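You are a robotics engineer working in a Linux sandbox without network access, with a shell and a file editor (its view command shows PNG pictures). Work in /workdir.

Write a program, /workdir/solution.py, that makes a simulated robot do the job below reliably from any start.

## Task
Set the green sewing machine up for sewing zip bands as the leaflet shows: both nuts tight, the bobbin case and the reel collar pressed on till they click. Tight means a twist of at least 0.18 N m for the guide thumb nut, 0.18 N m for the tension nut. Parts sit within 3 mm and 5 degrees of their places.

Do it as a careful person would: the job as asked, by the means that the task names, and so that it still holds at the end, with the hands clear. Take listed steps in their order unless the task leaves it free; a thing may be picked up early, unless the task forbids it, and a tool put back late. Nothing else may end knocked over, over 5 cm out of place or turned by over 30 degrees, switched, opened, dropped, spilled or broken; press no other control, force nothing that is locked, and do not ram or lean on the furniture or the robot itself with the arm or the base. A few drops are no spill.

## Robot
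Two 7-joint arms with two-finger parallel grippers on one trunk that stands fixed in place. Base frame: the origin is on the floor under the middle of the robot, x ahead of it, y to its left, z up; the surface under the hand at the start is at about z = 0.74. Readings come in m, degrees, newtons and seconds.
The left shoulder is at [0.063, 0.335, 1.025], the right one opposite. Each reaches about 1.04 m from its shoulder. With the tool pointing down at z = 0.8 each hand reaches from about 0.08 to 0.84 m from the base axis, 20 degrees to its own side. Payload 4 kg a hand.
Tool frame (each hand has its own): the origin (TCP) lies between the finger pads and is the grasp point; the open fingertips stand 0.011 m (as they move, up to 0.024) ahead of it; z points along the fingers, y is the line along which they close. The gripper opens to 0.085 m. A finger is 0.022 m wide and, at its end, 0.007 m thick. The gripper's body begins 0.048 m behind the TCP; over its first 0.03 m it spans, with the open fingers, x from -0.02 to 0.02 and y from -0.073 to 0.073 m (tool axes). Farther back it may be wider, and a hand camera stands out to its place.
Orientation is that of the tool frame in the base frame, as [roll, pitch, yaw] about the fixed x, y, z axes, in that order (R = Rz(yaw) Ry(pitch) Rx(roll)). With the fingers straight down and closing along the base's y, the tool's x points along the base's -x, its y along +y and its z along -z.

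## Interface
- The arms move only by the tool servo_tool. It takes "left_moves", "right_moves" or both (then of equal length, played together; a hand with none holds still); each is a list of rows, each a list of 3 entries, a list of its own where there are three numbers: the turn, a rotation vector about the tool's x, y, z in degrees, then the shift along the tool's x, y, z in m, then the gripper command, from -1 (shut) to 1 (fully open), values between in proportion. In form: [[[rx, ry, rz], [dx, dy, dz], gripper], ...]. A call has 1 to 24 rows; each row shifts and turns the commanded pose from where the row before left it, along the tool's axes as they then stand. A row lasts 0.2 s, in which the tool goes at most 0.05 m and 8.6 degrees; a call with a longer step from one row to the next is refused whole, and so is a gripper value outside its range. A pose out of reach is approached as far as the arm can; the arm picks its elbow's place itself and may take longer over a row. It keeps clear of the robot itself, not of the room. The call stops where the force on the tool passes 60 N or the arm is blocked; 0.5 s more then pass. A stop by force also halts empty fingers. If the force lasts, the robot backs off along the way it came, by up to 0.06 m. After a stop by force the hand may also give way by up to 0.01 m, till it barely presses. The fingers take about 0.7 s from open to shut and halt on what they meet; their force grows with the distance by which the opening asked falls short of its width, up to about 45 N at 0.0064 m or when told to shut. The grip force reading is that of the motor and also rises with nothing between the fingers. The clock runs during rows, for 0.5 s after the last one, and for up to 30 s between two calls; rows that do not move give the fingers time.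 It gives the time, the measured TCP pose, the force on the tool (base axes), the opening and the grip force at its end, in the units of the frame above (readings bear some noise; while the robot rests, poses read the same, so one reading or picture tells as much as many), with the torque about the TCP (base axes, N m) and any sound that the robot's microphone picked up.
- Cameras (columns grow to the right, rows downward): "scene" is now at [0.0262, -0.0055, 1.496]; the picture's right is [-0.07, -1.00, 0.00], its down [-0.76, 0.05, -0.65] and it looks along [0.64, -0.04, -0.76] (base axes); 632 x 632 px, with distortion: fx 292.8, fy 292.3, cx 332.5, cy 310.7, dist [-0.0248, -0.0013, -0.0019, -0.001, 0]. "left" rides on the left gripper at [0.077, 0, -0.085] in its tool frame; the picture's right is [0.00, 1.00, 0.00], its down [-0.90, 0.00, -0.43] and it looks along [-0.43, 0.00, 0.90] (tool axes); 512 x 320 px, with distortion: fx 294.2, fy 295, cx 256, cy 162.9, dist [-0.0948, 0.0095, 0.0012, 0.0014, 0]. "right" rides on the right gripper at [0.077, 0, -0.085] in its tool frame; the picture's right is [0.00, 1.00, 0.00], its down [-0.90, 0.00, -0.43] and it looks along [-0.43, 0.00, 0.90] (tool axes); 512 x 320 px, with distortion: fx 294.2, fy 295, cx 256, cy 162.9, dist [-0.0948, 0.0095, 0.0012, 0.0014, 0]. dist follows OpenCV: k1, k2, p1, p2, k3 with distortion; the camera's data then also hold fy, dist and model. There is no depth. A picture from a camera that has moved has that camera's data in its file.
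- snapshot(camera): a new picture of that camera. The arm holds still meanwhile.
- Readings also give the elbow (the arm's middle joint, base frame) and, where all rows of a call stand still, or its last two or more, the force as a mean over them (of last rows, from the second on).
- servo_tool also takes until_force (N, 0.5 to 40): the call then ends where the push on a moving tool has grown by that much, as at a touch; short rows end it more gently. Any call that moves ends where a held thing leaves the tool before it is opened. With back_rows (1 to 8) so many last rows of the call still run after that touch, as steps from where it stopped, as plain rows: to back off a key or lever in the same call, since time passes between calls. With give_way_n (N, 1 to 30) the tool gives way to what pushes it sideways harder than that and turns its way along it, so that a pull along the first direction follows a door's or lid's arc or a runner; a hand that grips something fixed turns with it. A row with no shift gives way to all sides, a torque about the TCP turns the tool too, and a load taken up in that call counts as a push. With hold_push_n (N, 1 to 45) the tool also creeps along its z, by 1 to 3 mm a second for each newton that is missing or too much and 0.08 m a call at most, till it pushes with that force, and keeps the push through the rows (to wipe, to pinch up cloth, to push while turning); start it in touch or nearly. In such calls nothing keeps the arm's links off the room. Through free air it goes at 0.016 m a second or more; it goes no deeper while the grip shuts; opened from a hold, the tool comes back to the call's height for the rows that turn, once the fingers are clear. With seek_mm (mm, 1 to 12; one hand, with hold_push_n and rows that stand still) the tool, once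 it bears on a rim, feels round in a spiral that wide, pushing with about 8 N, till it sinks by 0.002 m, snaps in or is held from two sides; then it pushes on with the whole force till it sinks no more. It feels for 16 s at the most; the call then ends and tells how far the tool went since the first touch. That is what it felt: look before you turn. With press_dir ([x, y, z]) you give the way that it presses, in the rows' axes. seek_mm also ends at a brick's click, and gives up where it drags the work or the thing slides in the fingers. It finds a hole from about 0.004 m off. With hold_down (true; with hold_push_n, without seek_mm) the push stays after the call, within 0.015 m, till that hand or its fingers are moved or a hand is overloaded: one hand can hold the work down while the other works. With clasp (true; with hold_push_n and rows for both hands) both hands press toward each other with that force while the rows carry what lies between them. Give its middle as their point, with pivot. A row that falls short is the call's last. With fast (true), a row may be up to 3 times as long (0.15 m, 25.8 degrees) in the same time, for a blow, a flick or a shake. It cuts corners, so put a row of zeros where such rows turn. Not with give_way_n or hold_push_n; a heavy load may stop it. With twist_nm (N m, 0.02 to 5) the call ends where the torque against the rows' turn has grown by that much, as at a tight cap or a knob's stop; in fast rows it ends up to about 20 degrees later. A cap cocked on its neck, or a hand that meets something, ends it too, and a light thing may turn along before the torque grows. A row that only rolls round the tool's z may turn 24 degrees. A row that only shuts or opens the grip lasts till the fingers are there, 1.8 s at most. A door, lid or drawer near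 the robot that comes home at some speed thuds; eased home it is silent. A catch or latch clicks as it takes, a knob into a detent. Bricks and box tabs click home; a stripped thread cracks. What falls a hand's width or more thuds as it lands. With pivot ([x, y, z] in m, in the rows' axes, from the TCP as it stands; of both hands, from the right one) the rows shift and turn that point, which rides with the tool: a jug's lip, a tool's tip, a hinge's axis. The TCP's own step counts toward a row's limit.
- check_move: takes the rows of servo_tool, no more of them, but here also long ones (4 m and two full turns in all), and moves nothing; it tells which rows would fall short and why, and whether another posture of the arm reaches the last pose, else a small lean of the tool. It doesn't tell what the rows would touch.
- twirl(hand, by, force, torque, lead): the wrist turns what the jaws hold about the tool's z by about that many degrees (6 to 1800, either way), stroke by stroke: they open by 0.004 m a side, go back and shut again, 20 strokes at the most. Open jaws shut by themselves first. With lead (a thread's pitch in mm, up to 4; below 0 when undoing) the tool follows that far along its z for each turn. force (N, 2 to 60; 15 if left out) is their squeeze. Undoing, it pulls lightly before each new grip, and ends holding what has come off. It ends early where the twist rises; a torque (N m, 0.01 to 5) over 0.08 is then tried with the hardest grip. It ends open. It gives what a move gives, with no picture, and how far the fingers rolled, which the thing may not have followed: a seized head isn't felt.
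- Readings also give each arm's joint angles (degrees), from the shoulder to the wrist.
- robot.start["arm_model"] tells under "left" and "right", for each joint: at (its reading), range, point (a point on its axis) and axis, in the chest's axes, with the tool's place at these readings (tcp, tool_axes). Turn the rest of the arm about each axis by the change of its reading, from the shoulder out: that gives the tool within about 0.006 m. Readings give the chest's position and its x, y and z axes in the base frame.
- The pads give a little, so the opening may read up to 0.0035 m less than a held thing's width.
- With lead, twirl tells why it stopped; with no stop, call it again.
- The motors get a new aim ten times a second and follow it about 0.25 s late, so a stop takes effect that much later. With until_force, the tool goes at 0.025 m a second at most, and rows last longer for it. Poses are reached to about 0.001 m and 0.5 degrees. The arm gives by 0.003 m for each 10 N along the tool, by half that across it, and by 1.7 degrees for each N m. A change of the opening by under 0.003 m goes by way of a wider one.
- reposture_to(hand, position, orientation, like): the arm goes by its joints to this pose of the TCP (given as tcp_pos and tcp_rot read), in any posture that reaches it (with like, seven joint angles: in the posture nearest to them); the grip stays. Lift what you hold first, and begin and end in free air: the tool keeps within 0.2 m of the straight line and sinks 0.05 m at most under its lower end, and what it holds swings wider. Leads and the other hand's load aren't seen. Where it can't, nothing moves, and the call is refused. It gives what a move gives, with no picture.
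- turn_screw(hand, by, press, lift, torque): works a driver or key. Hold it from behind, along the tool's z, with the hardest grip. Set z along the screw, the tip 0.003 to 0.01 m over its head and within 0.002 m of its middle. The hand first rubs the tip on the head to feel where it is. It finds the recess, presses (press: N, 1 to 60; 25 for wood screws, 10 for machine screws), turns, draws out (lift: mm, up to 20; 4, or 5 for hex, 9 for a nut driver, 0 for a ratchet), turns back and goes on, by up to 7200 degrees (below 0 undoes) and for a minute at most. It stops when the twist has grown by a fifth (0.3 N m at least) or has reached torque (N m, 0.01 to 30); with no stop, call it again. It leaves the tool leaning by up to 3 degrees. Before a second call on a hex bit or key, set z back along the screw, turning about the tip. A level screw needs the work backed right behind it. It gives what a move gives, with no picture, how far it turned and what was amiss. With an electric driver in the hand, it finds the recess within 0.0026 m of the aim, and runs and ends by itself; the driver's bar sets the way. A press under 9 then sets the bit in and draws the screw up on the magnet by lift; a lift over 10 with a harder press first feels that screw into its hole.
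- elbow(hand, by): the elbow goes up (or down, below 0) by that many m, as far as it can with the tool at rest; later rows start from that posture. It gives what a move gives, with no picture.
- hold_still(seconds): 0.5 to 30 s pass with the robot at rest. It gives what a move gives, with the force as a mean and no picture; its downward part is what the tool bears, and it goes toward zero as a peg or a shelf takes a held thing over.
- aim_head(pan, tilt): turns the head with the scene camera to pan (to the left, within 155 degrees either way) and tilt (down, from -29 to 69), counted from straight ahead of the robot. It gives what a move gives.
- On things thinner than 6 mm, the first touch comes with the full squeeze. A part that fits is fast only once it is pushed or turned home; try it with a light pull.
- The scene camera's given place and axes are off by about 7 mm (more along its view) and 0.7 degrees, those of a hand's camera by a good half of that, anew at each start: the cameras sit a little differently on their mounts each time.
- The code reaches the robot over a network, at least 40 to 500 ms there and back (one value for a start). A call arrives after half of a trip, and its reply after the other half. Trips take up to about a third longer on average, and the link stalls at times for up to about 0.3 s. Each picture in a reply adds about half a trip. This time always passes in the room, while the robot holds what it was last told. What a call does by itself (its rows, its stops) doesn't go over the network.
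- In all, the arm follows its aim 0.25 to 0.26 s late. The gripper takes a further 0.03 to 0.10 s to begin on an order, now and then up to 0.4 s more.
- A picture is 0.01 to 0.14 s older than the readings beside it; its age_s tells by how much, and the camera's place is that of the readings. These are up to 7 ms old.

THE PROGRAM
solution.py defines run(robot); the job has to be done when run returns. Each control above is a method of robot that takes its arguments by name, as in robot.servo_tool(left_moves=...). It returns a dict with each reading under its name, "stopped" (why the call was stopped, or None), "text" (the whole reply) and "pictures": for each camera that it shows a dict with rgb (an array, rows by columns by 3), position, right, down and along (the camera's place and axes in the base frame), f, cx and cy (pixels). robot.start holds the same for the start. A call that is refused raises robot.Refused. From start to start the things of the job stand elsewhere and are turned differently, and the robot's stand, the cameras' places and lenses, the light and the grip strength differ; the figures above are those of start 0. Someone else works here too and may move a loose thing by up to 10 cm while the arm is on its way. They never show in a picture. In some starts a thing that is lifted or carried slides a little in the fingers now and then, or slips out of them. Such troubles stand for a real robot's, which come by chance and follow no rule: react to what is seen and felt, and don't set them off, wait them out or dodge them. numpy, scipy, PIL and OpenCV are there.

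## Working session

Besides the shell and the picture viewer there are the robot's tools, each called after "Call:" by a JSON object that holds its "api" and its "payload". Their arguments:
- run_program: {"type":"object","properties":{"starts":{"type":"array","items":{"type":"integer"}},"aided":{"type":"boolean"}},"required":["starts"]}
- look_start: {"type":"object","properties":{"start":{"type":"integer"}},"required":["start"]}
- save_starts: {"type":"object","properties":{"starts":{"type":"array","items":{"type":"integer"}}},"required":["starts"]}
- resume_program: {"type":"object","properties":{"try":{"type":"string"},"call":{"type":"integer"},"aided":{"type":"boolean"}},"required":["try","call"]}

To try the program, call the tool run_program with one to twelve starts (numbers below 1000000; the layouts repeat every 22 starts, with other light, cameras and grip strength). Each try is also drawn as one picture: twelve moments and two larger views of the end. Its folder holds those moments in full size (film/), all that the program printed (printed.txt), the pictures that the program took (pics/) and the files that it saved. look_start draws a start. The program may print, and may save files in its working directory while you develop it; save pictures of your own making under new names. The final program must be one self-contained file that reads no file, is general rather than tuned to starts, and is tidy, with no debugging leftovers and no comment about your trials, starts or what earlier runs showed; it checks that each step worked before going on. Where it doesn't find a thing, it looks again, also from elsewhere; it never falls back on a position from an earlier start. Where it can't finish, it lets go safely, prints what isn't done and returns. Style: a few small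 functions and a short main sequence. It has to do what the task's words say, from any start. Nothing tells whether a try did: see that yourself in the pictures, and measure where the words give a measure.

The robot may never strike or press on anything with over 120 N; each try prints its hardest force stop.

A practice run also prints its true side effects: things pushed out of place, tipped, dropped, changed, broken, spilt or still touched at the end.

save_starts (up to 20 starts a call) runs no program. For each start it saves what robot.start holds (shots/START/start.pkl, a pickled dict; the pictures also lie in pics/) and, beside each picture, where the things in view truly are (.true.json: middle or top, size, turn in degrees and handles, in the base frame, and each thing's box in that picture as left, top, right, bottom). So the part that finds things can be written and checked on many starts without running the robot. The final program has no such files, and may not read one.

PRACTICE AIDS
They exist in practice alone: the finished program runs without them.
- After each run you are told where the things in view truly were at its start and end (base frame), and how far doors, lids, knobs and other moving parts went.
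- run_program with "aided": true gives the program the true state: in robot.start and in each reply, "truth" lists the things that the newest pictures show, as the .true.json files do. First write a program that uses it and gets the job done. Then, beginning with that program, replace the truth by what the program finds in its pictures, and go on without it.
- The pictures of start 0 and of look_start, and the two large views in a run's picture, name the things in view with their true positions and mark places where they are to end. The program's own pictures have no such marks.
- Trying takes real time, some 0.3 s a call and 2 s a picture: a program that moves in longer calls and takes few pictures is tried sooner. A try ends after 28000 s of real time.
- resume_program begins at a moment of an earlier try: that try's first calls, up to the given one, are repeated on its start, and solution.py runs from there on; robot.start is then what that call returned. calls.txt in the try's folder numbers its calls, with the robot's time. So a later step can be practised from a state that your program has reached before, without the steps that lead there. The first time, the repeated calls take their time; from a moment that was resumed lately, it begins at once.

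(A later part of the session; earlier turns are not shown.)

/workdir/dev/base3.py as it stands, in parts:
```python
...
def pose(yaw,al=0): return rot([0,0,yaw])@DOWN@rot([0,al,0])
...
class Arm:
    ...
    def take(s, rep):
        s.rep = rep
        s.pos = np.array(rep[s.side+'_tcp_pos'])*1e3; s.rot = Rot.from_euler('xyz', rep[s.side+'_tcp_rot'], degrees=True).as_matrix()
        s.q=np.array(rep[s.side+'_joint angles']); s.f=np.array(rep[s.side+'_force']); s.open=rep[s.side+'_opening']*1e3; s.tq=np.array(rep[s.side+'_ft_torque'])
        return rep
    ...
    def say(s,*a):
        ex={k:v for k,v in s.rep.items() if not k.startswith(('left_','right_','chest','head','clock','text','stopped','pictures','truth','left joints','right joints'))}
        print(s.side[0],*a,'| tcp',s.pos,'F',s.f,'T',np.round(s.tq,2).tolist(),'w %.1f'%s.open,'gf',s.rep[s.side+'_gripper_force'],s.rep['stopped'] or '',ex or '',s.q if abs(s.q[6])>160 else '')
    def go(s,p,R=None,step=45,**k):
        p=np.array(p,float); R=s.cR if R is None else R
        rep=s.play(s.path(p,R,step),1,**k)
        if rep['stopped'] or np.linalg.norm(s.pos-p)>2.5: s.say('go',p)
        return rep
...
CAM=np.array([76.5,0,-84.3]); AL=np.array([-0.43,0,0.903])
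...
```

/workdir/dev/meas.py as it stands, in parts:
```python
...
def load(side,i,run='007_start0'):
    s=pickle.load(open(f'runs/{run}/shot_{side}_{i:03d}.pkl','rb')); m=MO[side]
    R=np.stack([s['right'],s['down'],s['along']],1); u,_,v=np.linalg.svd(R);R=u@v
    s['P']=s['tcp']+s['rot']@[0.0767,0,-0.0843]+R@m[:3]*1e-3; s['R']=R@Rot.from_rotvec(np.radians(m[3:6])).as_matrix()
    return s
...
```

```bash
cd /workdir && python - <<'E'
import pickle,numpy as np
np.set_printoptions(suppress=True,precision=3,linewidth=170)
for i in range(22):
    s=pickle.load(open(f'shots/{i}/start.pkl','rb'))
    print(i,s['chest position'],s['left_tcp_pos'],s['left_tcp_rot'],s['left_joint angles'][6],s['right_tcp_pos'],s['right_tcp_rot'],s['right_joint angles'][6],s['pictures']['left']['f'],s['pictures']['right']['f'],s['pictures']['left']['cx'],s['pictures']['left']['dist'][0])
print(s.keys()); print(s['pictures']['left'].keys())
E
cp dev/base3.py solution.py && cat >> solution.py <<'E'

VIEWS=[((450,60,1150),10,10),((560,-80,1150),90,0),((740,80,1150),180,20),((740,380,1150),180,25),((450,400,1150),180,25),((560,230,1140),270,0)]
def run(robot):
    L,R=Arm(robot,'left'),Arm(robot,'right')
    R.go([350,-450,1100],pose(-90)); 
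    out=[]
    for A,sg in((L,1),(R,-1)):
        for c,yaw,al in VIEWS:
            Q=pose(sg*yaw,al); A.go(np.array(c)*[1,sg,1]-Q@CAM,Q); A.take(robot.hold_still(seconds=0.5)); A.say(c,A.q,A.rep[A.side+'_elbow'])
            r=robot.snapshot(camera=A.side); out.append(dict(r['pictures'][A.side],side=A.side,tcp=A.pos,rot=A.rot,open=A.open,truth=r.get('truth'),q=A.q))
        A.go([350,sg*450,1100],pose(sg*90))
    pickle.dump(out,open('survey.pkl','wb'))
E
```

```text
0 [-0.0001, -0.0001, 1.0249] [0.3578, 0.1158, 1.1818] [180.0, 0.0, 180.0] 143.9 [0.4044, -0.219, 1.1056] [179.9, 0.1, 180.0] 142.6 294.2 294.2 256.0 -0.0948
1 [0.0001, -0.0002, 1.0249] [0.3372, 0.1664, 1.17] [-179.9, 0.0, -179.9] 149.1 [0.3578, -0.1164, 1.1801] [180.0, 0.0, 180.0] 144.0 294.2 294.2 256.0 -0.0948
2 [0.0, -0.0001, 1.025] [0.3605, 0.107, 1.1672] [-180.0, 0.0, 180.0] 143.3 [0.4234, -0.1792, 1.1575] [180.0, 0.0, -180.0] 150.1 294.2 294.2 256.0 -0.0948
3 [0.0001, -0.0002, 1.0248] [0.4224, 0.181, 1.1051] [-180.0, 0.0, -180.0] 154.1 [0.3274, -0.1851, 1.1919] [-180.0, 0.0, -180.0] 151.9 294.2 294.2 256.0 -0.0948
4 [0.0002, 0.0, 1.0245] [0.4168, 0.1942, 1.1049] [-180.0, 0.0, 180.0] 154.5 [0.4251, -0.1755, 1.1476] [-180.0, 0.0, 180.0] 149.5 294.2 294.2 256.0 -0.0948
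5 [0.0, -0.0002, 1.0247] [0.3189, 0.1995, 1.1994] [-180.0, 0.0, -180.0] 153.3 [0.3688, -0.0734, 1.1584] [180.0, 0.0, -180.0] 140.1 294.2 294.2 256.0 -0.0948
6 [0.0001, 0.0001, 1.025] [0.4271, 0.1703, 1.1362] [180.0, 0.0, -180.0] 149.8 [0.4182, -0.1915, 1.1054] [179.9, 0.1, -180.0] 141.3 294.2 294.2 256.0 -0.0948
7 [-0.0, -0.0, 1.0248] [0.4436, 0.1209, 1.1049] [180.0, 0.0, 180.0] 144.9 [0.325, -0.1895, 1.1917] [-180.0, 0.0, -180.0] 152.3 294.2 294.2 256.0 -0.0948
8 [-0.0, 0.0, 1.0248] [0.4493, 0.0981, 1.1051] [-180.0, 0.0, 180.0] 142.3 [0.3328, -0.1754, 1.2211] [180.0, 0.0, -180.0] 150.7 294.2 294.2 256.0 -0.0948
9 [-0.0, 0.0001, 1.025] [0.362, 0.2841, 1.1669] [-180.0, 0.0, -180.0] 166.5 [0.3698, -0.0704, 1.1562] [180.0, 0.0, -180.0] 140.0 294.2 294.2 256.0 -0.0948
10 [-0.0002, 0.0001, 1.0249] [0.3642, 0.095, 1.1959] [-180.0, 0.0, 180.0] 141.3 [0.3189, -0.1995, 1.2236] [180.0, 0.0, -180.0] 151.9 294.2 294.2 256.0 -0.0948
11 [-0.0, 0.0001, 1.0247] [0.3926, 0.2396, 1.1723] [-180.0, 0.0, 180.0] 161.1 [0.43, -0.163, 1.1051] [180.0, 0.0, -180.0] 146.5 294.2 294.2 256.0 -0.0948
12 [0.0001, -0.0, 1.0247] [0.3326, 0.176, 1.2159] [180.0, 0.0, -180.0] 150.9 [0.3625, -0.1008, 1.1642] [-180.0, 0.0, -180.0] 143.0 294.2 294.2 256.0 -0.0948
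13 [0.0, 0.0, 1.0247] [0.4207, 0.1848, 1.1052] [180.0, 0.0, -180.0] 154.8 [0.3242, -0.1907, 1.2228] [-180.0, 0.0, 180.0] 152.3 294.2 294.2 256.0 -0.0948
14 [-0.0001, -0.0, 1.0249] [0.3548, 0.2926, 1.169] [180.0, 0.0, 180.0] 168.0 [0.3744, -0.0373, 1.1051] [180.0, 0.0, 180.0] 137.0 294.2 294.2 256.0 -0.0948
15 [-0.0002, 0.0, 1.0249] [0.3728, 0.2697, 1.1387] [180.0, 0.1, -179.9] 129.1 [0.454, -0.0696, 1.1052] [-179.9, 0.1, -179.9] 141.5 294.2 294.2 256.0 -0.0948
16 [-0.0, -0.0, 1.0249] [0.4459, 0.1125, 1.1315] [-180.0, 0.0, 180.0] 144.5 [0.4148, -0.1991, 1.1054] [179.9, 0.1, -180.0] 140.2 294.2 294.2 256.0 -0.0948
17 [0.0, 0.0, 1.0248] [0.3368, 0.1673, 1.1738] [-180.0, 0.0, -180.0] 149.4 [0.3597, -0.1102, 1.1721] [-180.0, 0.0, 180.0] 143.8 294.2 294.2 256.0 -0.0948
18 [0.0, 0.0, 1.0249] [0.3608, 0.1066, 1.1669] [-180.0, 0.0, -180.0] 143.2 [0.4077, -0.2126, 1.1351] [180.0, 0.0, 180.0] 144.8 294.2 294.2 256.0 -0.0948
19 [0.0001, -0.0001, 1.0245] [0.351, 0.1357, 1.1661] [-180.0, 0.0, -179.9] 145.4 [0.4245, -0.177, 1.1399] [-180.0, 0.0, 180.0] 149.1 294.2 294.2 256.0 -0.0948
20 [0.0002, 0.0, 1.0249] [0.3944, 0.2361, 1.1348] [-180.0, 0.0, 180.0] 160.0 [0.4245, -0.1772, 1.1053] [-180.0, 0.0, -180.0] 143.2 294.2 294.2 256.0 -0.0948
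21 [-0.0002, -0.0, 1.0248] [0.393, 0.2391, 1.1825] [180.0, 0.1, -180.0] 161.3 [0.3662, -0.0852, 1.1865] [180.0, 0.0, -180.0] 140.9 294.2 294.2 256.0 -0.0948
dict_keys(['stopped', 'text', 'clock', 'left_tcp_pos', 'left_tcp_rot', 'left_force', 'left_ft_torque', 'left_opening', 'left_gripper_force', 'left_joint angles', 'left_elbow', 'right_tcp_pos', 'right_tcp_rot', 'right_force', 'right_ft_torque', 'right_opening', 'right_gripper_force', 'right_joint angles', 'right_elbow', 'chest position', 'chest axes', 'head pan, tilt', 'pictures', 'arm_model'])
dict_keys(['position', 'right', 'down', 'along', 'f', 'cx', 'cy', 'fy', 'dist', 'model', 'age_s', 'rgb'])
```

Call:
{"api": "run_program", "payload": {"starts": [1,2], "aided": true}}

```text
start 1: the program ran to its end; ended at 77 s after 41 calls; force stops 0; side effects: none; picture: runs/025_start1/film.png
truly, at the start (base frame, m): large bobbin middle [0.577, 0.365, 0.761], turned -90.0 degrees; bay cover plate middle [0.757, 0.467, 0.747], turned -114.0 degrees; zip guide middle [0.832, -0.423, 0.747], turned -130.0 degrees; tension disc middle [0.577, -0.357, 0.759], turned -90.0 degrees; tension disc middle [0.577, -0.425, 0.759], turned -90.0 degrees; tension spring middle [0.586, 0.312, 0.757], turned -109.0 degrees; cone dish middle [0.717, -0.362, 0.761], turned -90.0 degrees; small thread cone middle [0.882, -0.198, 0.791], turned -41.0 degrees; zip reel middle [0.488, 0.067, 0.755], turned -179.0 degrees; bobbin case middle [0.587, 0.253, 0.751], turned -134.0 degrees; guide thumb nut middle [0.439, -0.405, 0.748], turned 69.0 degrees; tension nut middle [0.743, 0.202, 0.751], turned -103.0 degrees; reel collar middle [0.655, 0.189, 0.756], turned -152.0 degrees
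truly, at the end (base frame, m): large bobbin middle [0.577, 0.365, 0.761], turned -90.0 degrees; bay cover plate middle [0.757, 0.467, 0.747], turned -114.0 degrees; zip guide middle [0.832, -0.423, 0.747], turned -130.0 degrees; tension disc middle [0.577, -0.357, 0.759], turned -90.0 degrees; tension disc middle [0.577, -0.425, 0.759], turned -90.0 degrees; tension spring middle [0.586, 0.312, 0.757], turned -109.0 degrees; cone dish middle [0.717, -0.362, 0.761], turned -90.0 degrees; small thread cone middle [0.882, -0.198, 0.791], turned -41.0 degrees; zip reel middle [0.488, 0.067, 0.755], turned -179.0 degrees; bobbin case middle [0.587, 0.253, 0.751], turned -134.0 degrees; guide thumb nut middle [0.439, -0.405, 0.748], turned 69.0 degrees; tension nut middle [0.743, 0.202, 0.751], turned -103.0 degrees; reel collar middle [0.655, 0.189, 0.756], turned -152.0 degrees
l (450, 60, 1150) [ 19.8  36.9 -14.7  54.8   2.2  96.6 137.9] [0.2985, 0.2473, 1.3614] | tcp [ 509.9   69.7 1054.1] F [-0.2 -0.5  0.2] T [0.0, -0.02, 0.04] w 85.2 gf 0.0   
l (560, -80, 1150) [34.4 43.3  2.8 38.8 -2.1 97.9 57.6] [0.302, 0.1715, 1.3315] | tcp [ 560.3   -2.8 1065. ] F [ 0.4 -0.5 -0.8] T [-0.02, -0.01, 0.03] w 85.2 gf 0.1   
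l (740, 80, 1150) [ 35.   41.1  24.   52.1  -9.7  70.2 -17. ] [0.2912, 0.1749, 1.3381] | tcp [ 696.8   80.3 1044.5] F [ 0.2 -0.7 -0.1] T [0.04, 0.02, 0.0] w 85.2 gf 0.0   
l go [ 706.3  380.  1041.3] | tcp [ 703.6  380.5 1042.1] F [0.5 0.4 0.1] T [-0.01, 0.0, -0.01] w 85.2 gf 0.1   
l (740, 380, 1150) [  6.3  30.3  20.6  73.1 -17.2  54.4  16.4] [0.2725, 0.3122, 1.3877] | tcp [ 703.6  380.4 1042.2] F [-0.4 -0.4  1.1] T [0.03, -0.06, 0.02] w 85.2 gf 0.1   
l (450, 400, 1150) [  6.8  -8.6  20.7 120.5  -4.1  43.2  16.6] [-0.0011, 0.341, 1.4416] | tcp [ 416.9  399.6 1041.3] F [ 0.9 -0.2  0. ] T [-0.02, -0.02, 0.0] w 85.2 gf 0.1   
l (560, 230, 1140) [  27.8   31.4   16.    62.6   -8.1   87.3 -103.5] [0.2568, 0.233, 1.3822] | tcp [ 560.1  152.6 1056.6] F [-0.4  0.   0.7] T [-0.02, 0.02, 0.0] w 85.2 gf 0.1   
r (450, 60, 1150) [ 25.1  36.   -2.3  55.   -4.6  97.  142.3] [0.2856, -0.2341, 1.3668] | tcp [ 510.1  -72.3 1054.7] F [ 0.4 -0.6 -0.5] T [0.0, -0.02, -0.01] w 85.2 gf 0.0   
r (560, -80, 1150) [ 38.5  43.6  15.5  38.2 -10.8  99.   61.2] [0.2917, -0.1521, 1.3291] | tcp [ 560.7    3.1 1067.3] F [ 1.  -0.3 -0.3] T [0.05, 0.0, -0.01] w 85.2 gf 0.0   
r (740, 80, 1150) [ 40.5  42.8  38.1  52.1 -20.8  72.1 -11.8] [0.2865, -0.1468, 1.3296] | tcp [ 696.6  -80.  1045.8] F [0.6 0.1 0.3] T [-0.02, -0.01, 0.02] w 85.2 gf 0.0   
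r (740, 380, 1150) [ 13.1  31.8  33.3  73.5 -27.2  56.2  23.3] [0.2799, -0.2848, 1.3812] | tcp [ 706.  -379.3 1041.4] F [ 0.1  0.6 -0.1] T [0.03, 0.0, -0.03] w 85.2 gf 0.0   
r (450, 400, 1150) [ 23.  -10.1  34.3 120.7   0.8  43.2  11.7] [-0.0037, -0.3597, 1.4418] | tcp [ 417.5 -399.9 1040.6] F [-0.6  0.4  0.2] T [0.0, 0.0, -0.01] w 85.2 gf 0.1   
r (560, 230, 1140) [ 33.4  32.2  27.2  63.2 -14.1  87.7 -99.3] [0.2519, -0.2137, 1.3776] | tcp [ 561.  -153.4 1055.4] F [-0.1  0.   0.1] T [0.01, 0.0, 0.0] w 85.2 gf 0.0

start 2: the program ran to its end; ended at 79 s after 41 calls; force stops 0; side effects: none; picture: runs/025_start2/film.png
truly, at the start (base frame, m): large bobbin middle [0.577, 0.415, 0.761], turned -90.0 degrees; bay cover plate middle [0.468, 0.425, 0.747], turned 3.0 degrees; zip guide middle [0.622, -0.21, 0.757], turned -151.0 degrees; tension disc middle [0.488, -0.329, 0.759], turned -98.0 degrees; tension disc middle [0.479, -0.397, 0.759], turned -98.0 degrees; tension spring middle [0.59, 0.482, 0.749], turned 46.0 degrees; cone dish middle [0.626, -0.353, 0.761], turned -98.0 degrees; small thread cone middle [0.488, -0.177, 0.791], turned -130.0 degrees; zip reel middle [0.71, 0.524, 0.755], turned -20.0 degrees; bobbin case middle [0.516, 0.027, 0.746], turned 30.0 degrees; tension nut middle [0.498, 0.327, 0.748], turned 108.0 degrees
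truly, at the end (base frame, m): large bobbin middle [0.577, 0.415, 0.761], turned -90.0 degrees; bay cover plate middle [0.468, 0.425, 0.747], turned 3.0 degrees; zip guide middle [0.622, -0.21, 0.757], turned -151.0 degrees; tension disc middle [0.488, -0.329, 0.759], turned -98.0 degrees; tension disc middle [0.479, -0.397, 0.759], turned -98.0 degrees; tension spring middle [0.59, 0.482, 0.749], turned 46.0 degrees; cone dish middle [0.626, -0.353, 0.761], turned -98.0 degrees; small thread cone middle [0.488, -0.177, 0.791], turned -130.0 degrees; zip reel middle [0.71, 0.524, 0.755], turned -20.0 degrees; bobbin case middle [0.516, 0.027, 0.746], turned 30.0 degrees; guide thumb nut middle [0.791, -0.001, 0.748], turned 44.0 degrees; tension nut middle [0.498, 0.327, 0.748], turned 108.0 degrees; reel collar middle [0.794, 0.089, 0.746], turned -169.0 degrees; parts block middle [0.553, -0.373, 0.748], turned -98.0 degrees
l (450, 60, 1150) [ 26.4  35.7   0.4  55.7  -6.1  96.4 143.6] [0.2816, 0.2241, 1.3669] | tcp [ 509.9   71.  1053.8] F [0.1 0.1 0. ] T [0.02, 0.0, -0.01] w 85.2 gf 0.0   
l (560, -80, 1150) [ 39.4  43.9  18.2  38.2 -12.7  99.4  61.9] [0.2871, 0.147, 1.3245] | tcp [ 560.    -3.5 1065.9] F [-1.1  0.1 -0.2] T [0.0, 0.02, -0.01] w 85.2 gf 0.1   
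l (740, 80, 1150) [ 40.5  43.2  38.6  51.8 -21.4  72.4 -11.8] [0.2855, 0.1466, 1.3269] | tcp [ 697.6   79.9 1044.4] F [ 0.  -0.1 -0.3] T [0.0, -0.02, -0.01] w 85.2 gf 0.0   
l (740, 380, 1150) [ 14.4  32.3  35.4  73.4 -28.3  56.5  23.7] [0.2846, 0.2809, 1.3788] | tcp [ 706.5  379.5 1041. ] F [-0.1 -0.4 -0.8] T [0.02, 0.02, 0.01] w 85.2 gf 0.0   
l (450, 400, 1150) [ 25.1 -10.8  35.7 120.8   2.1  43.3  10.3] [-0.0044, 0.3684, 1.4405] | tcp [ 416.5  399.9 1041.9] F [ 0.6 -0.1 -0.1] T [0.01, -0.02, 0.0] w 85.2 gf 0.1   
l (560, 230, 1140) [ 35.6  32.5  31.3  63.6 -15.9  88.  -97.8] [0.2482, 0.2029, 1.3779] | tcp [ 559.9  153.8 1055.5] F [-0.3 -0.1  0.3] T [-0.04, -0.01, -0.02] w 85.2 gf 0.0   
r (450, 60, 1150) [ 12.3  39.4 -33.1  54.7  13.   97.4 130.6] [0.3203, -0.28, 1.3514] | tcp [ 508.5  -70.8 1053.4] F [1.1 0.3 0.3] T [0.01, -0.01, 0.03] w 85.4 gf 0.0   
r (560, -80, 1150) [ 29.2  44.2 -13.4  37.9   9.1  98.6  52.5] [0.3184, -0.1921, 1.3287] | tcp [ 559.3    3.3 1065.6] F [ 0.6 -0.1  0. ] T [0.01, 0.02, -0.02] w 85.4 gf 0.0   
r (740, 80, 1150) [ 28.1  40.5   6.9  51.2   3.7  70.3 -24.3] [0.3056, -0.2079, 1.3464] | tcp [ 696.5  -79.5 1044.3] F [-0.5  0.1 -0.1] T [-0.01, -0.03, 0.01] w 85.4 gf 0.0   
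r (740, 380, 1150) [-4.6 30.   2.  72.5 -4.9 52.4  8.5] [0.2717, -0.3484, 1.3904] | tcp [ 707.3 -379.5 1040.5] F [-0.3 -0.9 -0.2] T [-0.01, 0.01, 0.0] w 85.4 gf 0.1   
r (450, 400, 1150) [-13.6  -7.4   3.5 120.   -9.9  43.9  23.2] [0.0106, -0.3238, 1.4412] | tcp [ 417.  -399.9 1040.8] F [-0.6  0.3 -0.8] T [0.01, -0.02, -0.01] w 85.4 gf 0.1   
r (560, 230, 1140) [  15.8   31.4   -6.8   62.3    3.7   86.7 -111.6] [0.272, -0.2737, 1.3859] | tcp [ 560.  -153.9 1055.8] F [ 0.3 -0.4 -0.1] T [-0.06, 0.0, -0.03] w 85.4 gf 0.1
```

```bash
cd /workdir; ls runs | tail -3
```

```text
024_start0
025_start1
025_start2
```

Call:
{"api": "run_program", "payload": {"starts": [0,3,4,5,6,7,8,9,10,11], "aided": true}}

```text
start 0: the program ran to its end; ended at 78 s after 41 calls; force stops 0; side effects: none; picture: runs/026_start0/film.png
truly, at the start (base frame, m): large bobbin middle [0.466, 0.312, 0.761], turned -93.0 degrees; bay cover plate middle [0.629, 0.423, 0.747], turned -84.0 degrees; zip guide middle [0.826, -0.108, 0.747], turned -148.0 degrees; tension disc middle [0.512, -0.429, 0.759], turned -104.0 degrees; tension disc middle [0.496, -0.495, 0.759], turned -104.0 degrees; tension spring middle [0.524, 0.368, 0.749], turned 91.0 degrees; cone dish middle [0.647, -0.468, 0.761], turned -104.0 degrees; small thread cone middle [0.791, -0.473, 0.791], turned 84.0 degrees; zip reel middle [0.73, 0.063, 0.755], turned -177.0 degrees; bobbin case middle [0.472, 0.14, 0.746], turned -14.0 degrees; guide thumb nut middle [0.527, -0.29, 0.758], turned 103.0 degrees; tension nut middle [0.453, 0.086, 0.748], turned 75.0 degrees; reel collar middle [0.546, 0.22, 0.754], turned -20.0 degrees
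truly, at the end (base frame, m): large bobbin middle [0.466, 0.312, 0.761], turned -93.0 degrees; bay cover plate middle [0.629, 0.423, 0.747], turned -84.0 degrees; zip guide middle [0.826, -0.108, 0.747], turned -148.0 degrees; tension disc middle [0.512, -0.429, 0.759], turned -104.0 degrees; tension disc middle [0.496, -0.495, 0.759], turned -104.0 degrees; tension spring middle [0.524, 0.368, 0.749], turned 91.0 degrees; cone dish middle [0.647, -0.468, 0.761], turned -104.0 degrees; small thread cone middle [0.791, -0.473, 0.791], turned 84.0 degrees; zip reel middle [0.73, 0.063, 0.755], turned -177.0 degrees; bobbin case middle [0.472, 0.14, 0.746], turned -14.0 degrees; guide thumb nut middle [0.527, -0.29, 0.758], turned 103.0 degrees; tension nut middle [0.453, 0.086, 0.748], turned 75.0 degrees; reel collar middle [0.546, 0.22, 0.754], turned -20.0 degrees; parts block middle [0.572, -0.48, 0.748], turned -104.0 degrees; scrap tray middle [0.567, 0.57, 0.752], turned -90.0 degrees; parts block middle [0.534, 0.275, 0.748], turned -93.0 degrees
l (450, 60, 1150) [ 25.9  36.1  -1.4  55.   -5.   96.7 142.7] [0.285, 0.2275, 1.365] | tcp [ 510.3   69.2 1053.8] F [ 0.3 -0.2 -1.2] T [-0.02, 0.02, 0.0] w 85.1 gf 0.0   
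l (560, -80, 1150) [ 38.7  43.6  16.5  38.4 -11.7  99.1  61.3] [0.292, 0.1522, 1.3289] | tcp [ 560.    -2.4 1066.1] F [-0.1  0.6 -0.1] T [0.02, -0.02, 0.02] w 85.1 gf 0.1   
l (740, 80, 1150) [ 40.4  43.   38.4  52.  -21.2  72.1 -11.6] [0.2849, 0.1471, 1.3327] | tcp [ 697.7   80.3 1045. ] F [-0.4 -0.2  0.3] T [-0.01, 0.0, -0.04] w 85.1 gf 0.1   
l (740, 380, 1150) [ 12.9  32.2  33.1  72.8 -26.8  56.6  22.8] [0.2837, 0.2849, 1.381] | tcp [ 707.2  380.6 1041.4] F [ 0.5 -0.7  0.4] T [-0.01, 0.02, -0.03] w 85.1 gf 0.2   
l (450, 400, 1150) [ 22.7 -10.2  34.1 120.9   0.8  43.1  11.9] [-0.0004, 0.3621, 1.4395] | tcp [ 416.1  400.3 1040.1] F [ 0.8 -0.8  0.1] T [-0.01, 0.02, 0.0] w 85.1 gf 0.1   
l (560, 230, 1140) [ 34.5  32.2  29.1  63.5 -14.9  87.7 -98.5] [0.2502, 0.2085, 1.3797] | tcp [ 560.1  153.8 1056. ] F [-1.1  0.2  0.5] T [0.03, 0.0, -0.03] w 85.1 gf 0.1   
r (450, 60, 1150) [  3.4  47.8 -63.7  53.7  33.4 102.7 117.8] [0.3657, -0.3212, 1.3132] | tcp [ 510.5  -70.2 1053.1] F [ 0.   0.5 -0.1] T [0.04, 0.01, 0.0] w 85.3 gf 0.1   
r (560, -80, 1150) [ 21.8  48.  -40.9  37.   29.7 101.5  44.7] [0.3517, -0.2231, 1.3098] | tcp [ 561.1    1.9 1064.7] F [ 0.4 -0.8  0.1] T [0.0, 0.01, 0.0] w 85.3 gf 0.1   
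r (740, 80, 1150) [ 15.9  42.5 -22.8  50.5  26.5  73.  -35.1] [0.3332, -0.2588, 1.336] | tcp [ 697.6  -81.  1043.7] F [ 0.3  0.7 -0.7] T [0.04, 0.02, 0.0] w 85.3 gf 0.1   
r (740, 380, 1150) [-22.3  33.4 -30.4  71.7  20.3  54.3  -8.4] [0.2698, -0.4234, 1.3789] | tcp [ 706.4 -379.3 1040.1] F [0.7 0.2 0.8] T [-0.01, 0.0, -0.02] w 85.3 gf 0.1   
r (450, 400, 1150) [-52.3  -7.5 -29.8 118.9 -18.3  45.5  32.3] [0.0182, -0.2845, 1.4415] | tcp [ 418.3 -400.5 1041. ] F [-0.2  0.1 -0.3] T [-0.02, 0.0, 0.01] w 85.3 gf 0.1   
r (560, 230, 1140) [   3.5   34.4  -31.8   61.7   17.4   88.3 -121.3] [0.2966, -0.321, 1.373] | tcp [ 559.8 -153.7 1056.6] F [-0.3 -0.6  0.2] T [0.01, -0.03, -0.02] w 85.3 gf 0.0

start 3: the program ran to its end; ended at 94 s after 41 calls; force stops 0; side effects: none; picture: runs/026_start3/film.png
truly, at the start (base frame, m): large bobbin middle [0.537, 0.36, 0.761], turned -93.0 degrees; bay cover plate middle [0.699, 0.261, 0.755], turned -79.0 degrees; zip guide middle [0.711, -0.566, 0.747], turned 161.0 degrees; tension disc middle [0.522, -0.404, 0.759], turned -87.0 degrees; tension disc middle [0.526, -0.471, 0.759], turned -87.0 degrees; tension spring middle [0.512, 0.191, 0.749], turned 83.0 degrees; cone dish middle [0.662, -0.4, 0.761], turned -87.0 degrees; small thread cone middle [0.804, -0.207, 0.791], turned 36.0 degrees; zip reel middle [0.747, 0.097, 0.755], turned -16.0 degrees; bobbin case middle [0.439, 0.195, 0.746], turned 31.0 degrees; guide thumb nut middle [0.875, -0.233, 0.748], turned -59.0 degrees; tension nut middle [0.439, 0.066, 0.748], turned -73.0 degrees; reel collar middle [0.599, 0.122, 0.756], turned 143.0 degrees; parts block middle [0.605, 0.324, 0.748], turned -93.0 degrees
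truly, at the end (base frame, m): large bobbin middle [0.537, 0.36, 0.761], turned -93.0 degrees; bay cover plate middle [0.699, 0.261, 0.755], turned -79.0 degrees; zip guide middle [0.711, -0.566, 0.747], turned 161.0 degrees; tension disc middle [0.522, -0.404, 0.759], turned -87.0 degrees; tension disc middle [0.526, -0.471, 0.759], turned -87.0 degrees; tension spring middle [0.512, 0.191, 0.749], turned 83.0 degrees; cone dish middle [0.662, -0.4, 0.761], turned -87.0 degrees; small thread cone middle [0.804, -0.207, 0.791], turned 36.0 degrees; zip reel middle [0.747, 0.097, 0.755], turned -16.0 degrees; bobbin case middle [0.439, 0.195, 0.746], turned 31.0 degrees; tension nut middle [0.439, 0.066, 0.748], turned -73.0 degrees; reel collar middle [0.599, 0.122, 0.756], turned 143.0 degrees; scrap tray middle [0.567, 0.57, 0.752], turned -90.0 degrees; parts block middle [0.594, -0.434, 0.748], turned -87.0 degrees
l (450, 60, 1150) [ 18.9  37.3 -16.8  54.6   3.4  96.8 137. ] [0.2991, 0.2524, 1.3611] | tcp [ 510.2   70.  1053.6] F [-0.7  0.8 -0.3] T [0.0, 0.01, -0.02] w 85.3 gf 0.2   
l (560, -80, 1150) [33.8 43.5  1.  38.1 -0.9 98.4 56.7] [0.3039, 0.1754, 1.3288] | tcp [ 559.9   -3.2 1065.9] F [0.1 0.5 0.4] T [0.02, -0.01, 0.02] w 85.3 gf 0.1   
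l (740, 80, 1150) [ 34.5  41.   22.6  51.9  -8.6  70.3 -17.8] [0.2933, 0.1791, 1.3389] | tcp [ 697.4   80.  1044.8] F [-0.4 -0.1  0.3] T [0.02, 0.03, 0.02] w 85.3 gf 0.1   
l (740, 380, 1150) [  5.   30.5  18.4  72.7 -16.3  54.   16.1] [0.2746, 0.3169, 1.3869] | tcp [ 707.   379.4 1041.4] F [-0.1 -0.1  0.2] T [0.01, -0.02, 0.0] w 85.3 gf 0.0   
l (450, 400, 1150) [  3.8  -8.4  18.5 120.4  -5.5  43.4  18.5] [0.0004, 0.3402, 1.4394] | tcp [ 416.8  400.2 1041.4] F [ 0.  -0.1 -0.3] T [-0.02, 0.0, 0.0] w 85.3 gf 0.0   
l (560, 230, 1140) [  25.8   31.2   12.4   62.7   -6.4   87.  -104.7] [0.2589, 0.2411, 1.3846] | tcp [ 559.9  153.4 1056.2] F [-0.5 -0.6 -0.4] T [0.03, 0.01, 0.01] w 85.3 gf 0.0   
r (450, 60, 1150) [ 23.   36.3  -7.7  55.2  -1.6  96.5 140.5] [0.2918, -0.2392, 1.3616] | tcp [ 508.7  -70.3 1053. ] F [-0.7 -0.9  0.1] T [0.0, -0.01, 0.02] w 85.2 gf 0.1   
r (560, -80, 1150) [37.4 43.5 11.5 38.5 -7.8 98.7 60.2] [0.2945, -0.1602, 1.3326] | tcp [ 559.1    3.3 1065.5] F [ 0.5 -0.2 -0.5] T [0.0, -0.02, 0.02] w 85.2 gf 0.0   
r (740, 80, 1150) [ 38.4  41.9  32.   52.6 -15.6  70.6 -14.2] [0.2871, -0.1607, 1.3369] | tcp [ 697.1  -79.8 1044.2] F [-0.2  0.   0.6] T [0.02, 0.03, 0.01] w 85.2 gf 0.0   
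r (740, 380, 1150) [ 10.1  31.3  27.8  73.  -22.9  55.5  20.2] [0.279, -0.2969, 1.384] | tcp [ 705.6 -380.5 1040.5] F [-0.7  0.3  0.5] T [0.04, -0.02, 0.01] w 85.2 gf 0.1   
r (450, 400, 1150) [ 14.4  -9.5  27.  120.9  -1.9  43.1  14.3] [-0.0043, -0.3508, 1.4398] | tcp [ 415.  -398.7 1040.9] F [-0.1 -0.1  0.5] T [0.0, 0.02, 0.01] w 85.2 gf 0.1   
r (560, 230, 1140) [  31.2   31.4   22.6   63.8  -11.5   86.8 -100.9] [0.2527, -0.2207, 1.3854] | tcp [ 559.6 -154.5 1055.1] F [-0.2  0.5  0.1] T [-0.01, 0.0, 0.0] w 85.2 gf 0.1

start 4: the program ran to its end; ended at 82 s after 41 calls; force stops 0; side effects: none; picture: runs/026_start4/film.png
truly, at the start (base frame, m): large bobbin middle [0.577, 0.365, 0.761], turned -90.0 degrees; bay cover plate middle [0.474, 0.27, 0.747], turned -41.0 degrees; zip guide middle [0.411, -0.321, 0.747], turned 132.0 degrees; tension disc middle [0.577, -0.357, 0.759], turned -90.0 degrees; tension disc middle [0.577, -0.425, 0.759], turned -90.0 degrees; tension spring middle [0.675, 0.21, 0.759], turned 167.0 degrees; cone dish middle [0.717, -0.362, 0.761], turned -90.0 degrees; small thread cone middle [0.905, -0.316, 0.791], turned -55.0 degrees; zip reel middle [0.78, 0.075, 0.755], turned 18.0 degrees; bobbin case middle [0.709, 0.43, 0.746], turned -88.0 degrees; guide thumb nut middle [0.469, -0.072, 0.748], turned 146.0 degrees; tension nut middle [0.748, 0.339, 0.756], turned 92.0 degrees; reel collar middle [0.788, 0.243, 0.746], turned -29.0 degrees; parts block middle [0.647, 0.332, 0.748], turned -90.0 degrees
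truly, at the end (base frame, m): large bobbin middle [0.577, 0.365, 0.761], turned -90.0 degrees; bay cover plate middle [0.474, 0.27, 0.747], turned -41.0 degrees; zip guide middle [0.411, -0.321, 0.747], turned 132.0 degrees; tension disc middle [0.577, -0.357, 0.759], turned -90.0 degrees; tension disc middle [0.577, -0.425, 0.759], turned -90.0 degrees; tension spring middle [0.675, 0.21, 0.759], turned 167.0 degrees; cone dish middle [0.717, -0.362, 0.761], turned -90.0 degrees; small thread cone middle [0.905, -0.316, 0.791], turned -55.0 degrees; zip reel middle [0.78, 0.075, 0.755], turned 18.0 degrees; bobbin case middle [0.709, 0.43, 0.746], turned -88.0 degrees; guide thumb nut middle [0.469, -0.072, 0.748], turned 146.0 degrees; tension nut middle [0.748, 0.339, 0.756], turned 92.0 degrees; reel collar middle [0.788, 0.243, 0.746], turned -29.0 degrees
l (450, 60, 1150) [ 16.   37.8 -23.2  55.    6.9  96.6 134.6] [0.308, 0.2637, 1.3585] | tcp [ 509.3   71.  1053.2] F [ 0.4 -0.4 -0.1] T [0.0, -0.03, 0.0] w 85.2 gf 0.1   
l (560, -80, 1150) [32.2 44.2 -4.6 37.   3.3 99.2 55.3] [0.3078, 0.1737, 1.3272] | tcp [ 559.6   -4.2 1066.3] F [ 0.3 -0.6  0.2] T [-0.01, -0.01, 0.0] w 85.2 gf 0.1   
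l (740, 80, 1150) [ 32.1  40.5  16.8  51.9  -4.1  69.9 -20.1] [0.2978, 0.189, 1.3461] | tcp [ 696.8   79.9 1045.4] F [-0.5 -0.6  0.4] T [0.03, 0.01, 0.02] w 85.2 gf 0.1   
l (740, 380, 1150) [  1.   30.1  11.5  72.2 -11.3  53.9  12.5] [0.2713, 0.3329, 1.3883] | tcp [ 706.1  380.  1042.4] F [ 0.3 -0.9  0.4] T [0.03, 0.0, -0.04] w 85.2 gf 0.1   
l (450, 400, 1150) [ -2.9  -7.8  12.5 120.4  -7.2  43.3  19.7] [0.0048, 0.3329, 1.4455] | tcp [ 417.4  398.7 1040. ] F [-0.7  0.2  0.3] T [0.05, 0.02, -0.01] w 85.2 gf 0.0   
l (560, 230, 1140) [  21.7   30.8    4.2   63.2   -1.9   86.  -107.9] [0.2595, 0.2551, 1.3862] | tcp [ 559.6  153.3 1055. ] F [-0.2  0.5  0. ] T [-0.02, 0.05, 0.03] w 85.2 gf 0.1   
r (450, 60, 1150) [ 12.4  39.5 -32.8  54.5  12.9  97.4 130.7] [0.3188, -0.2806, 1.3521] | tcp [ 509.6  -70.5 1052.8] F [-0.7 -0.5  0.2] T [0.01, 0.01, 0.04] w 85.4 gf 0.0   
r (560, -80, 1150) [ 29.3  44.2 -13.2  37.9   9.1  98.5  53. ] [0.3159, -0.1952, 1.327] | tcp [ 560.1    2.9 1065.2] F [-0.5 -0.2 -0.6] T [0.0, -0.01, 0.0] w 85.4 gf 0.0   
r (740, 80, 1150) [ 28.1  40.4   7.   51.1   3.7  70.6 -24.1] [0.3048, -0.2032, 1.3458] | tcp [ 696.   -80.5 1045.6] F [-0.7 -0.3 -0.4] T [0.0, 0.02, -0.02] w 85.4 gf 0.0   
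r (740, 380, 1150) [-4.3 30.   2.3 72.7 -4.7 52.3  8.1] [0.2693, -0.3491, 1.3906] | tcp [ 706.9 -378.8 1039.9] F [0.5 0.5 0.3] T [0.02, 0.0, 0.02] w 85.4 gf 0.0   
r (450, 400, 1150) [-12.8  -7.7   4.1 120.2  -9.6  43.9  22.5] [0.0044, -0.324, 1.4427] | tcp [ 415.5 -399.5 1041.1] F [ 0.   0.  -0.4] T [-0.03, 0.01, 0.03] w 85.4 gf 0.1   
r (560, 230, 1140) [  16.1   31.4   -6.1   62.3    3.2   86.4 -111.5] [0.2716, -0.2739, 1.3853] | tcp [ 561.3 -153.7 1055.9] F [ 0.3 -1.1  0.5] T [-0.05, 0.0, 0.02] w 85.4 gf 0.0

start 5: the program ran to its end; ended at 77 s after 41 calls; force stops 0; side effects: none; picture: runs/026_start5/film.png
truly, at the start (base frame, m): large bobbin middle [0.502, 0.457, 0.761], turned -91.0 degrees; bay cover plate middle [0.653, 0.249, 0.757], turned -161.0 degrees; zip guide middle [0.699, -0.442, 0.754], turned -149.0 degrees; tension disc middle [0.528, -0.363, 0.759], turned -79.0 degrees; tension disc middle [0.541, -0.43, 0.759], turned -79.0 degrees; tension spring middle [0.459, 0.119, 0.749], turned -102.0 degrees; cone dish middle [0.667, -0.342, 0.761], turned -79.0 degrees; small thread cone middle [0.827, -0.117, 0.791], turned 23.0 degrees; zip reel middle [0.829, 0.016, 0.755], turned 50.0 degrees; bobbin case middle [0.757, 0.372, 0.746], turned 113.0 degrees; guide thumb nut middle [0.624, -0.219, 0.758], turned -129.0 degrees; tension nut middle [0.485, 0.315, 0.748], turned 17.0 degrees; reel collar middle [0.763, 0.477, 0.746], turned -87.0 degrees
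truly, at the end (base frame, m): large bobbin middle [0.502, 0.457, 0.761], turned -91.0 degrees; bay cover plate middle [0.653, 0.249, 0.757], turned -161.0 degrees; zip guide middle [0.699, -0.442, 0.754], turned -149.0 degrees; tension disc middle [0.528, -0.363, 0.759], turned -79.0 degrees; tension disc middle [0.541, -0.43, 0.759], turned -79.0 degrees; tension spring middle [0.459, 0.119, 0.749], turned -102.0 degrees; cone dish middle [0.667, -0.342, 0.761], turned -79.0 degrees; small thread cone middle [0.827, -0.117, 0.791], turned 23.0 degrees; zip reel middle [0.829, 0.016, 0.755], turned 50.0 degrees; bobbin case middle [0.757, 0.372, 0.746], turned 113.0 degrees; guide thumb nut middle [0.624, -0.219, 0.758], turned -129.0 degrees; tension nut middle [0.485, 0.315, 0.748], turned 17.0 degrees; reel collar middle [0.763, 0.477, 0.746], turned -87.0 degrees; parts block middle [0.572, 0.423, 0.748], turned -91.0 degrees; parts block middle [0.604, -0.384, 0.748], turned -79.0 degrees
l (450, 60, 1150) [ 28.   35.7   3.7  55.7  -7.9  96.6 144.8] [0.2811, 0.2157, 1.3662] | tcp [ 509.7   71.2 1053.2] F [ 0.   0.4 -0.6] T [0.0, 0.04, 0.01] w 85.3 gf 0.1   
l (560, -80, 1150) [ 40.6  43.6  21.4  39.1 -14.7  98.9  62.7] [0.2831, 0.146, 1.3291] | tcp [ 559.5   -3.1 1065.8] F [-0.8 -0.2 -0.6] T [-0.02, -0.02, 0.01] w 85.3 gf 0.0   
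l (740, 80, 1150) [ 42.1  44.   42.9  51.9 -24.8  73.   -9.6] [0.2834, 0.1358, 1.3244] | tcp [ 697.3   78.9 1044.1] F [-0.4 -0.1 -0.4] T [-0.02, 0.0, 0.01] w 85.3 gf 0.0   
l (740, 380, 1150) [ 16.5  33.1  39.6  73.2 -31.1  58.   25.4] [0.2851, 0.2706, 1.3713] | tcp [ 705.5  379.  1041.1] F [0.  0.5 0.7] T [0.0, 0.01, 0.03] w 85.3 gf 0.0   
l (450, 400, 1150) [ 30.2 -11.5  39.8 121.1   4.2  43.2   8.1] [-0.0064, 0.3745, 1.4366] | tcp [ 416.3  399.9 1040.5] F [0.2 0.3 0.1] T [-0.03, -0.03, 0.0] w 85.3 gf 0.0   
l (560, 230, 1140) [ 37.8  32.9  35.9  63.8 -18.6  88.4 -96.1] [0.2454, 0.1914, 1.3759] | tcp [ 560.   153.5 1056.9] F [ 0.1 -0.9  0.4] T [-0.03, 0.02, 0.01] w 85.3 gf 0.1   
r (450, 60, 1150) [ 27.6  35.8   2.9  55.4  -7.7  96.7 144.5] [0.2825, -0.2171, 1.366] | tcp [ 510.1  -69.8 1054. ] F [-0.5  0.2  0.5] T [0.0, 0.0, -0.03] w 85.2 gf 0.0   
r (560, -80, 1150) [ 40.3  43.8  20.8  38.6 -14.5  99.1  62.4] [0.2881, -0.1486, 1.3278] | tcp [ 560.6    3.6 1065.8] F [ 0.5  0.4 -0.7] T [0.0, 0.03, 0.02] w 85.2 gf 0.0   
r (740, 80, 1150) [ 41.4  43.3  40.5  52.4 -22.7  72.1 -10.7] [0.2814, -0.1416, 1.3261] | tcp [ 697.4  -79.8 1044.9] F [-0.5  0.2 -1. ] T [0.0, -0.02, -0.02] w 85.2 gf 0.0   
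r (740, 380, 1150) [ 15.4  32.5  37.6  73.8 -30.1  56.8  25.2] [0.2832, -0.2748, 1.3798] | tcp [ 705.9 -380.4 1041.6] F [0.2 0.  0.5] T [0.0, -0.04, -0.01] w 85.2 gf 0.0   
r (450, 400, 1150) [ 27.8 -11.   38.  120.8   2.9  43.4   9.7] [-0.0065, -0.3729, 1.4417] | tcp [ 416.6 -400.  1041.6] F [ 0.  -0.7  0.7] T [-0.02, -0.01, 0.01] w 85.2 gf 0.0   
r (560, 230, 1140) [ 36.5  32.8  33.3  63.3 -17.2  88.5 -97.2] [0.25, -0.199, 1.3737] | tcp [ 560.6 -153.4 1056.6] F [ 0.  -0.1 -0.6] T [0.03, 0.03, 0.0] w 85.2 gf 0.0

start 6: the program ran to its end; ended at 93 s after 41 calls; force stops 0; side effects: none; picture: runs/026_start6/film.png
truly, at the start (base frame, m): large bobbin middle [0.568, 0.387, 0.761], turned -99.0 degrees; bay cover plate middle [0.7, 0.409, 0.754], turned 51.0 degrees; zip guide middle [0.464, -0.537, 0.747], turned -144.0 degrees; tension disc middle [0.526, -0.352, 0.759], turned -88.0 degrees; tension disc middle [0.528, -0.42, 0.759], turned -88.0 degrees; tension spring middle [0.702, 0.09, 0.749], turned 41.0 degrees; cone dish middle [0.666, -0.352, 0.761], turned -88.0 degrees; small thread cone middle [0.594, -0.534, 0.791], turned 77.0 degrees; bobbin case middle [0.602, 0.196, 0.756], turned 9.0 degrees; guide thumb nut middle [0.859, -0.125, 0.748], turned -144.0 degrees; tension nut middle [0.662, 0.178, 0.758], turned -28.0 degrees; reel collar middle [0.387, 0.11, 0.746], turned -14.0 degrees; parts block middle [0.597, -0.385, 0.748], turned -88.0 degrees
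truly, at the end (base frame, m): large bobbin middle [0.568, 0.387, 0.761], turned -99.0 degrees; bay cover plate middle [0.7, 0.409, 0.754], turned 51.0 degrees; zip guide middle [0.464, -0.537, 0.747], turned -144.0 degrees; tension disc middle [0.526, -0.352, 0.759], turned -88.0 degrees; tension disc middle [0.528, -0.42, 0.759], turned -88.0 degrees; tension spring middle [0.702, 0.09, 0.749], turned 41.0 degrees; cone dish middle [0.666, -0.352, 0.761], turned -88.0 degrees; small thread cone middle [0.594, -0.534, 0.791], turned 77.0 degrees; zip reel middle [0.78, -0.071, 0.755], turned -109.0 degrees; bobbin case middle [0.602, 0.196, 0.756], turned 9.0 degrees; guide thumb nut middle [0.859, -0.125, 0.748], turned -144.0 degrees; tension nut middle [0.662, 0.178, 0.758], turned -28.0 degrees; reel collar middle [0.387, 0.11, 0.746], turned -14.0 degrees; parts block middle [0.597, -0.385, 0.748], turned -88.0 degrees; scrap tray middle [0.567, 0.62, 0.752], turned -90.0 degrees
l (450, 60, 1150) [ 14.4  38.3 -27.1  54.8   9.1  96.6 133.5] [0.3123, 0.2713, 1.3598] | tcp [ 510.1   69.8 1053.6] F [-0.4 -0.9  0.1] T [0.0, 0.03, 0.01] w 85.3 gf 0.0   
l (560, -80, 1150) [31.  43.7 -7.9 38.3  5.4 98.2 53.8] [0.3102, 0.1882, 1.3288] | tcp [ 559.4   -3.  1066.1] F [0.9 0.7 0. ] T [0.0, 0.01, -0.02] w 85.3 gf 0.1   
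l (740, 80, 1150) [ 30.2  40.8  12.   51.   -0.1  70.6 -22.5] [0.3012, 0.1972, 1.342] | tcp [ 697.    79.5 1044.2] F [-1.1 -0.1  1. ] T [0.02, 0.0, 0.03] w 85.3 gf 0.0   
l (740, 380, 1150) [-0.9 30.2  8.5 72.  -9.3 53.6 11.4] [0.2703, 0.34, 1.3866] | tcp [ 707.6  380.1 1042.6] F [-0.1  0.4  0.2] T [0.02, -0.03, 0.0] w 85.3 gf 0.0   
l (450, 400, 1150) [ -6.9  -7.7   9.6 120.   -8.5  43.9  21.7] [0.0072, 0.3295, 1.4435] | tcp [ 416.5  400.9 1041.5] F [ 0.3 -0.3 -1. ] T [0.0, -0.01, 0.03] w 85.3 gf 0.0   
l (560, 230, 1140) [  20.1   31.     1.2   62.8   -0.3   86.2 -109.1] [0.2636, 0.2591, 1.3862] | tcp [ 560.4  153.6 1054.6] F [0.5 0.5 0.1] T [0.01, 0.03, -0.01] w 85.3 gf 0.0   
r (450, 60, 1150) [  4.8  45.1 -56.2  54.5  27.8 100.6 121.1] [0.3513, -0.3151, 1.3234] | tcp [ 507.7  -70.9 1052.7] F [0.1 0.  1.2] T [0.01, 0.06, 0.01] w 85.2 gf 0.1   
r (560, -80, 1150) [ 23.3  47.2 -35.9  36.8  25.9 101.   46.1] [0.3458, -0.2172, 1.3133] | tcp [ 559.6    3.8 1066.2] F [-0.3 -0.3 -0.9] T [0.01, 0.01, 0.0] w 85.2 gf 0.0   
r (740, 80, 1150) [ 18.   41.7 -17.4  50.9  22.1  71.9 -33. ] [0.3267, -0.2543, 1.3393] | tcp [ 696.6  -79.6 1044. ] F [ 0.4 -0.3  0.3] T [0.02, 0.01, -0.03] w 85.2 gf 0.0   
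r (740, 380, 1150) [-18.3  32.3 -23.   71.3  14.2  54.1  -4.7] [0.2721, -0.4069, 1.38] | tcp [ 706.6 -377.8 1041.3] F [ 0.3 -1.   0.1] T [0.03, -0.01, 0.05] w 85.2 gf 0.0   
r (450, 400, 1150) [-41.9  -7.4 -21.3 119.4 -15.9  44.7  29.3] [0.0147, -0.2987, 1.4401] | tcp [ 417.4 -398.5 1041.4] F [-0.3  0.   0.3] T [0.01, 0.0, 0.04] w 85.2 gf 0.2   
r (560, 230, 1140) [   6.8   33.1  -24.9   62.4   13.4   86.9 -118.6] [0.286, -0.3077, 1.3793] | tcp [ 559.9 -153.2 1054.9] F [-0.1  0.2  0.9] T [0.02, -0.02, -0.04] w 85.2 gf 0.1

start 7: the program ran to its end; ended at 88 s after 41 calls; force stops 0; side effects: none; picture: runs/026_start7/film.png
truly, at the start (base frame, m): large bobbin middle [0.554, 0.317, 0.761], turned -94.0 degrees; bay cover plate middle [0.73, 0.303, 0.755], turned -30.0 degrees; zip guide middle [0.512, -0.314, 0.757], turned 93.0 degrees; tension disc middle [0.501, -0.421, 0.759], turned -93.0 degrees; tension disc middle [0.497, -0.488, 0.759], turned -93.0 degrees; tension spring middle [0.485, 0.38, 0.749], turned -79.0 degrees; cone dish middle [0.64, -0.433, 0.761], turned -93.0 degrees; small thread cone middle [0.785, -0.316, 0.791], turned -132.0 degrees; zip reel middle [0.773, -0.061, 0.755], turned 144.0 degrees; bobbin case middle [0.739, 0.073, 0.746], turned -162.0 degrees; guide thumb nut middle [0.796, -0.475, 0.748], turned -170.0 degrees; tension nut middle [0.402, 0.243, 0.748], turned 133.0 degrees; reel collar middle [0.624, 0.12, 0.756], turned 87.0 degrees; parts block middle [0.622, 0.279, 0.748], turned -94.0 degrees
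truly, at the end (base frame, m): large bobbin middle [0.554, 0.317, 0.761], turned -94.0 degrees; bay cover plate middle [0.73, 0.303, 0.755], turned -30.0 degrees; zip guide middle [0.512, -0.314, 0.757], turned 93.0 degrees; tension disc middle [0.501, -0.421, 0.759], turned -93.0 degrees; tension disc middle [0.497, -0.488, 0.759], turned -93.0 degrees; tension spring middle [0.485, 0.38, 0.749], turned -79.0 degrees; cone dish middle [0.64, -0.433, 0.761], turned -93.0 degrees; small thread cone middle [0.785, -0.316, 0.791], turned -132.0 degrees; zip reel middle [0.773, -0.061, 0.755], turned 144.0 degrees; bobbin case middle [0.739, 0.073, 0.746], turned -162.0 degrees; guide thumb nut middle [0.796, -0.475, 0.748], turned -170.0 degrees; tension nut middle [0.402, 0.243, 0.748], turned 133.0 degrees; reel collar middle [0.624, 0.12, 0.756], turned 87.0 degrees; parts block middle [0.569, -0.459, 0.748], turned -93.0 degrees; scrap tray middle [0.567, 0.57, 0.752], turned -90.0 degrees
l (450, 60, 1150) [ 17.2  37.6 -20.7  54.6   5.7  96.8 135.9] [0.306, 0.2594, 1.3612] | tcp [ 510.    70.5 1053.9] F [0.5 0.3 0.2] T [-0.02, 0.0, -0.03] w 85.2 gf 0.0   
l (560, -80, 1150) [32.6 43.5 -2.5 38.3  1.5 98.2 55.8] [0.3058, 0.1807, 1.3305] | tcp [ 559.9   -2.6 1065.8] F [ 0.4 -0.1  0.6] T [-0.02, 0.04, 0.01] w 85.2 gf 0.0   
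l (740, 80, 1150) [ 32.8  40.9  18.7  51.5  -5.6  70.4 -19.4] [0.2935, 0.1839, 1.3406] | tcp [ 697.1   80.1 1044.4] F [-0.7 -0.1 -0.3] T [0.03, 0.0, -0.02] w 85.2 gf 0.1   
l (740, 380, 1150) [  3.1  30.1  15.4  72.6 -14.   54.   14.4] [0.2735, 0.3234, 1.3903] | tcp [ 705.1  380.7 1042.7] F [0.1 0.4 0.4] T [0.01, -0.06, -0.02] w 85.2 gf 0.0   
l (450, 400, 1150) [  0.7  -8.1  15.6 120.4  -6.1  43.5  18.8] [0.0024, 0.3368, 1.4401] | tcp [ 416.5  399.4 1040.6] F [-0.3  0.   0.6] T [0.03, -0.01, 0.0] w 85.2 gf 0.1   
l (560, 230, 1140) [  23.    30.8    7.    63.2   -3.6   86.1 -106.8] [0.2614, 0.2487, 1.3837] | tcp [ 559.8  153.3 1055.7] F [-0.7  0.1 -0.8] T [0.0, 0.01, -0.01] w 85.2 gf 0.0   
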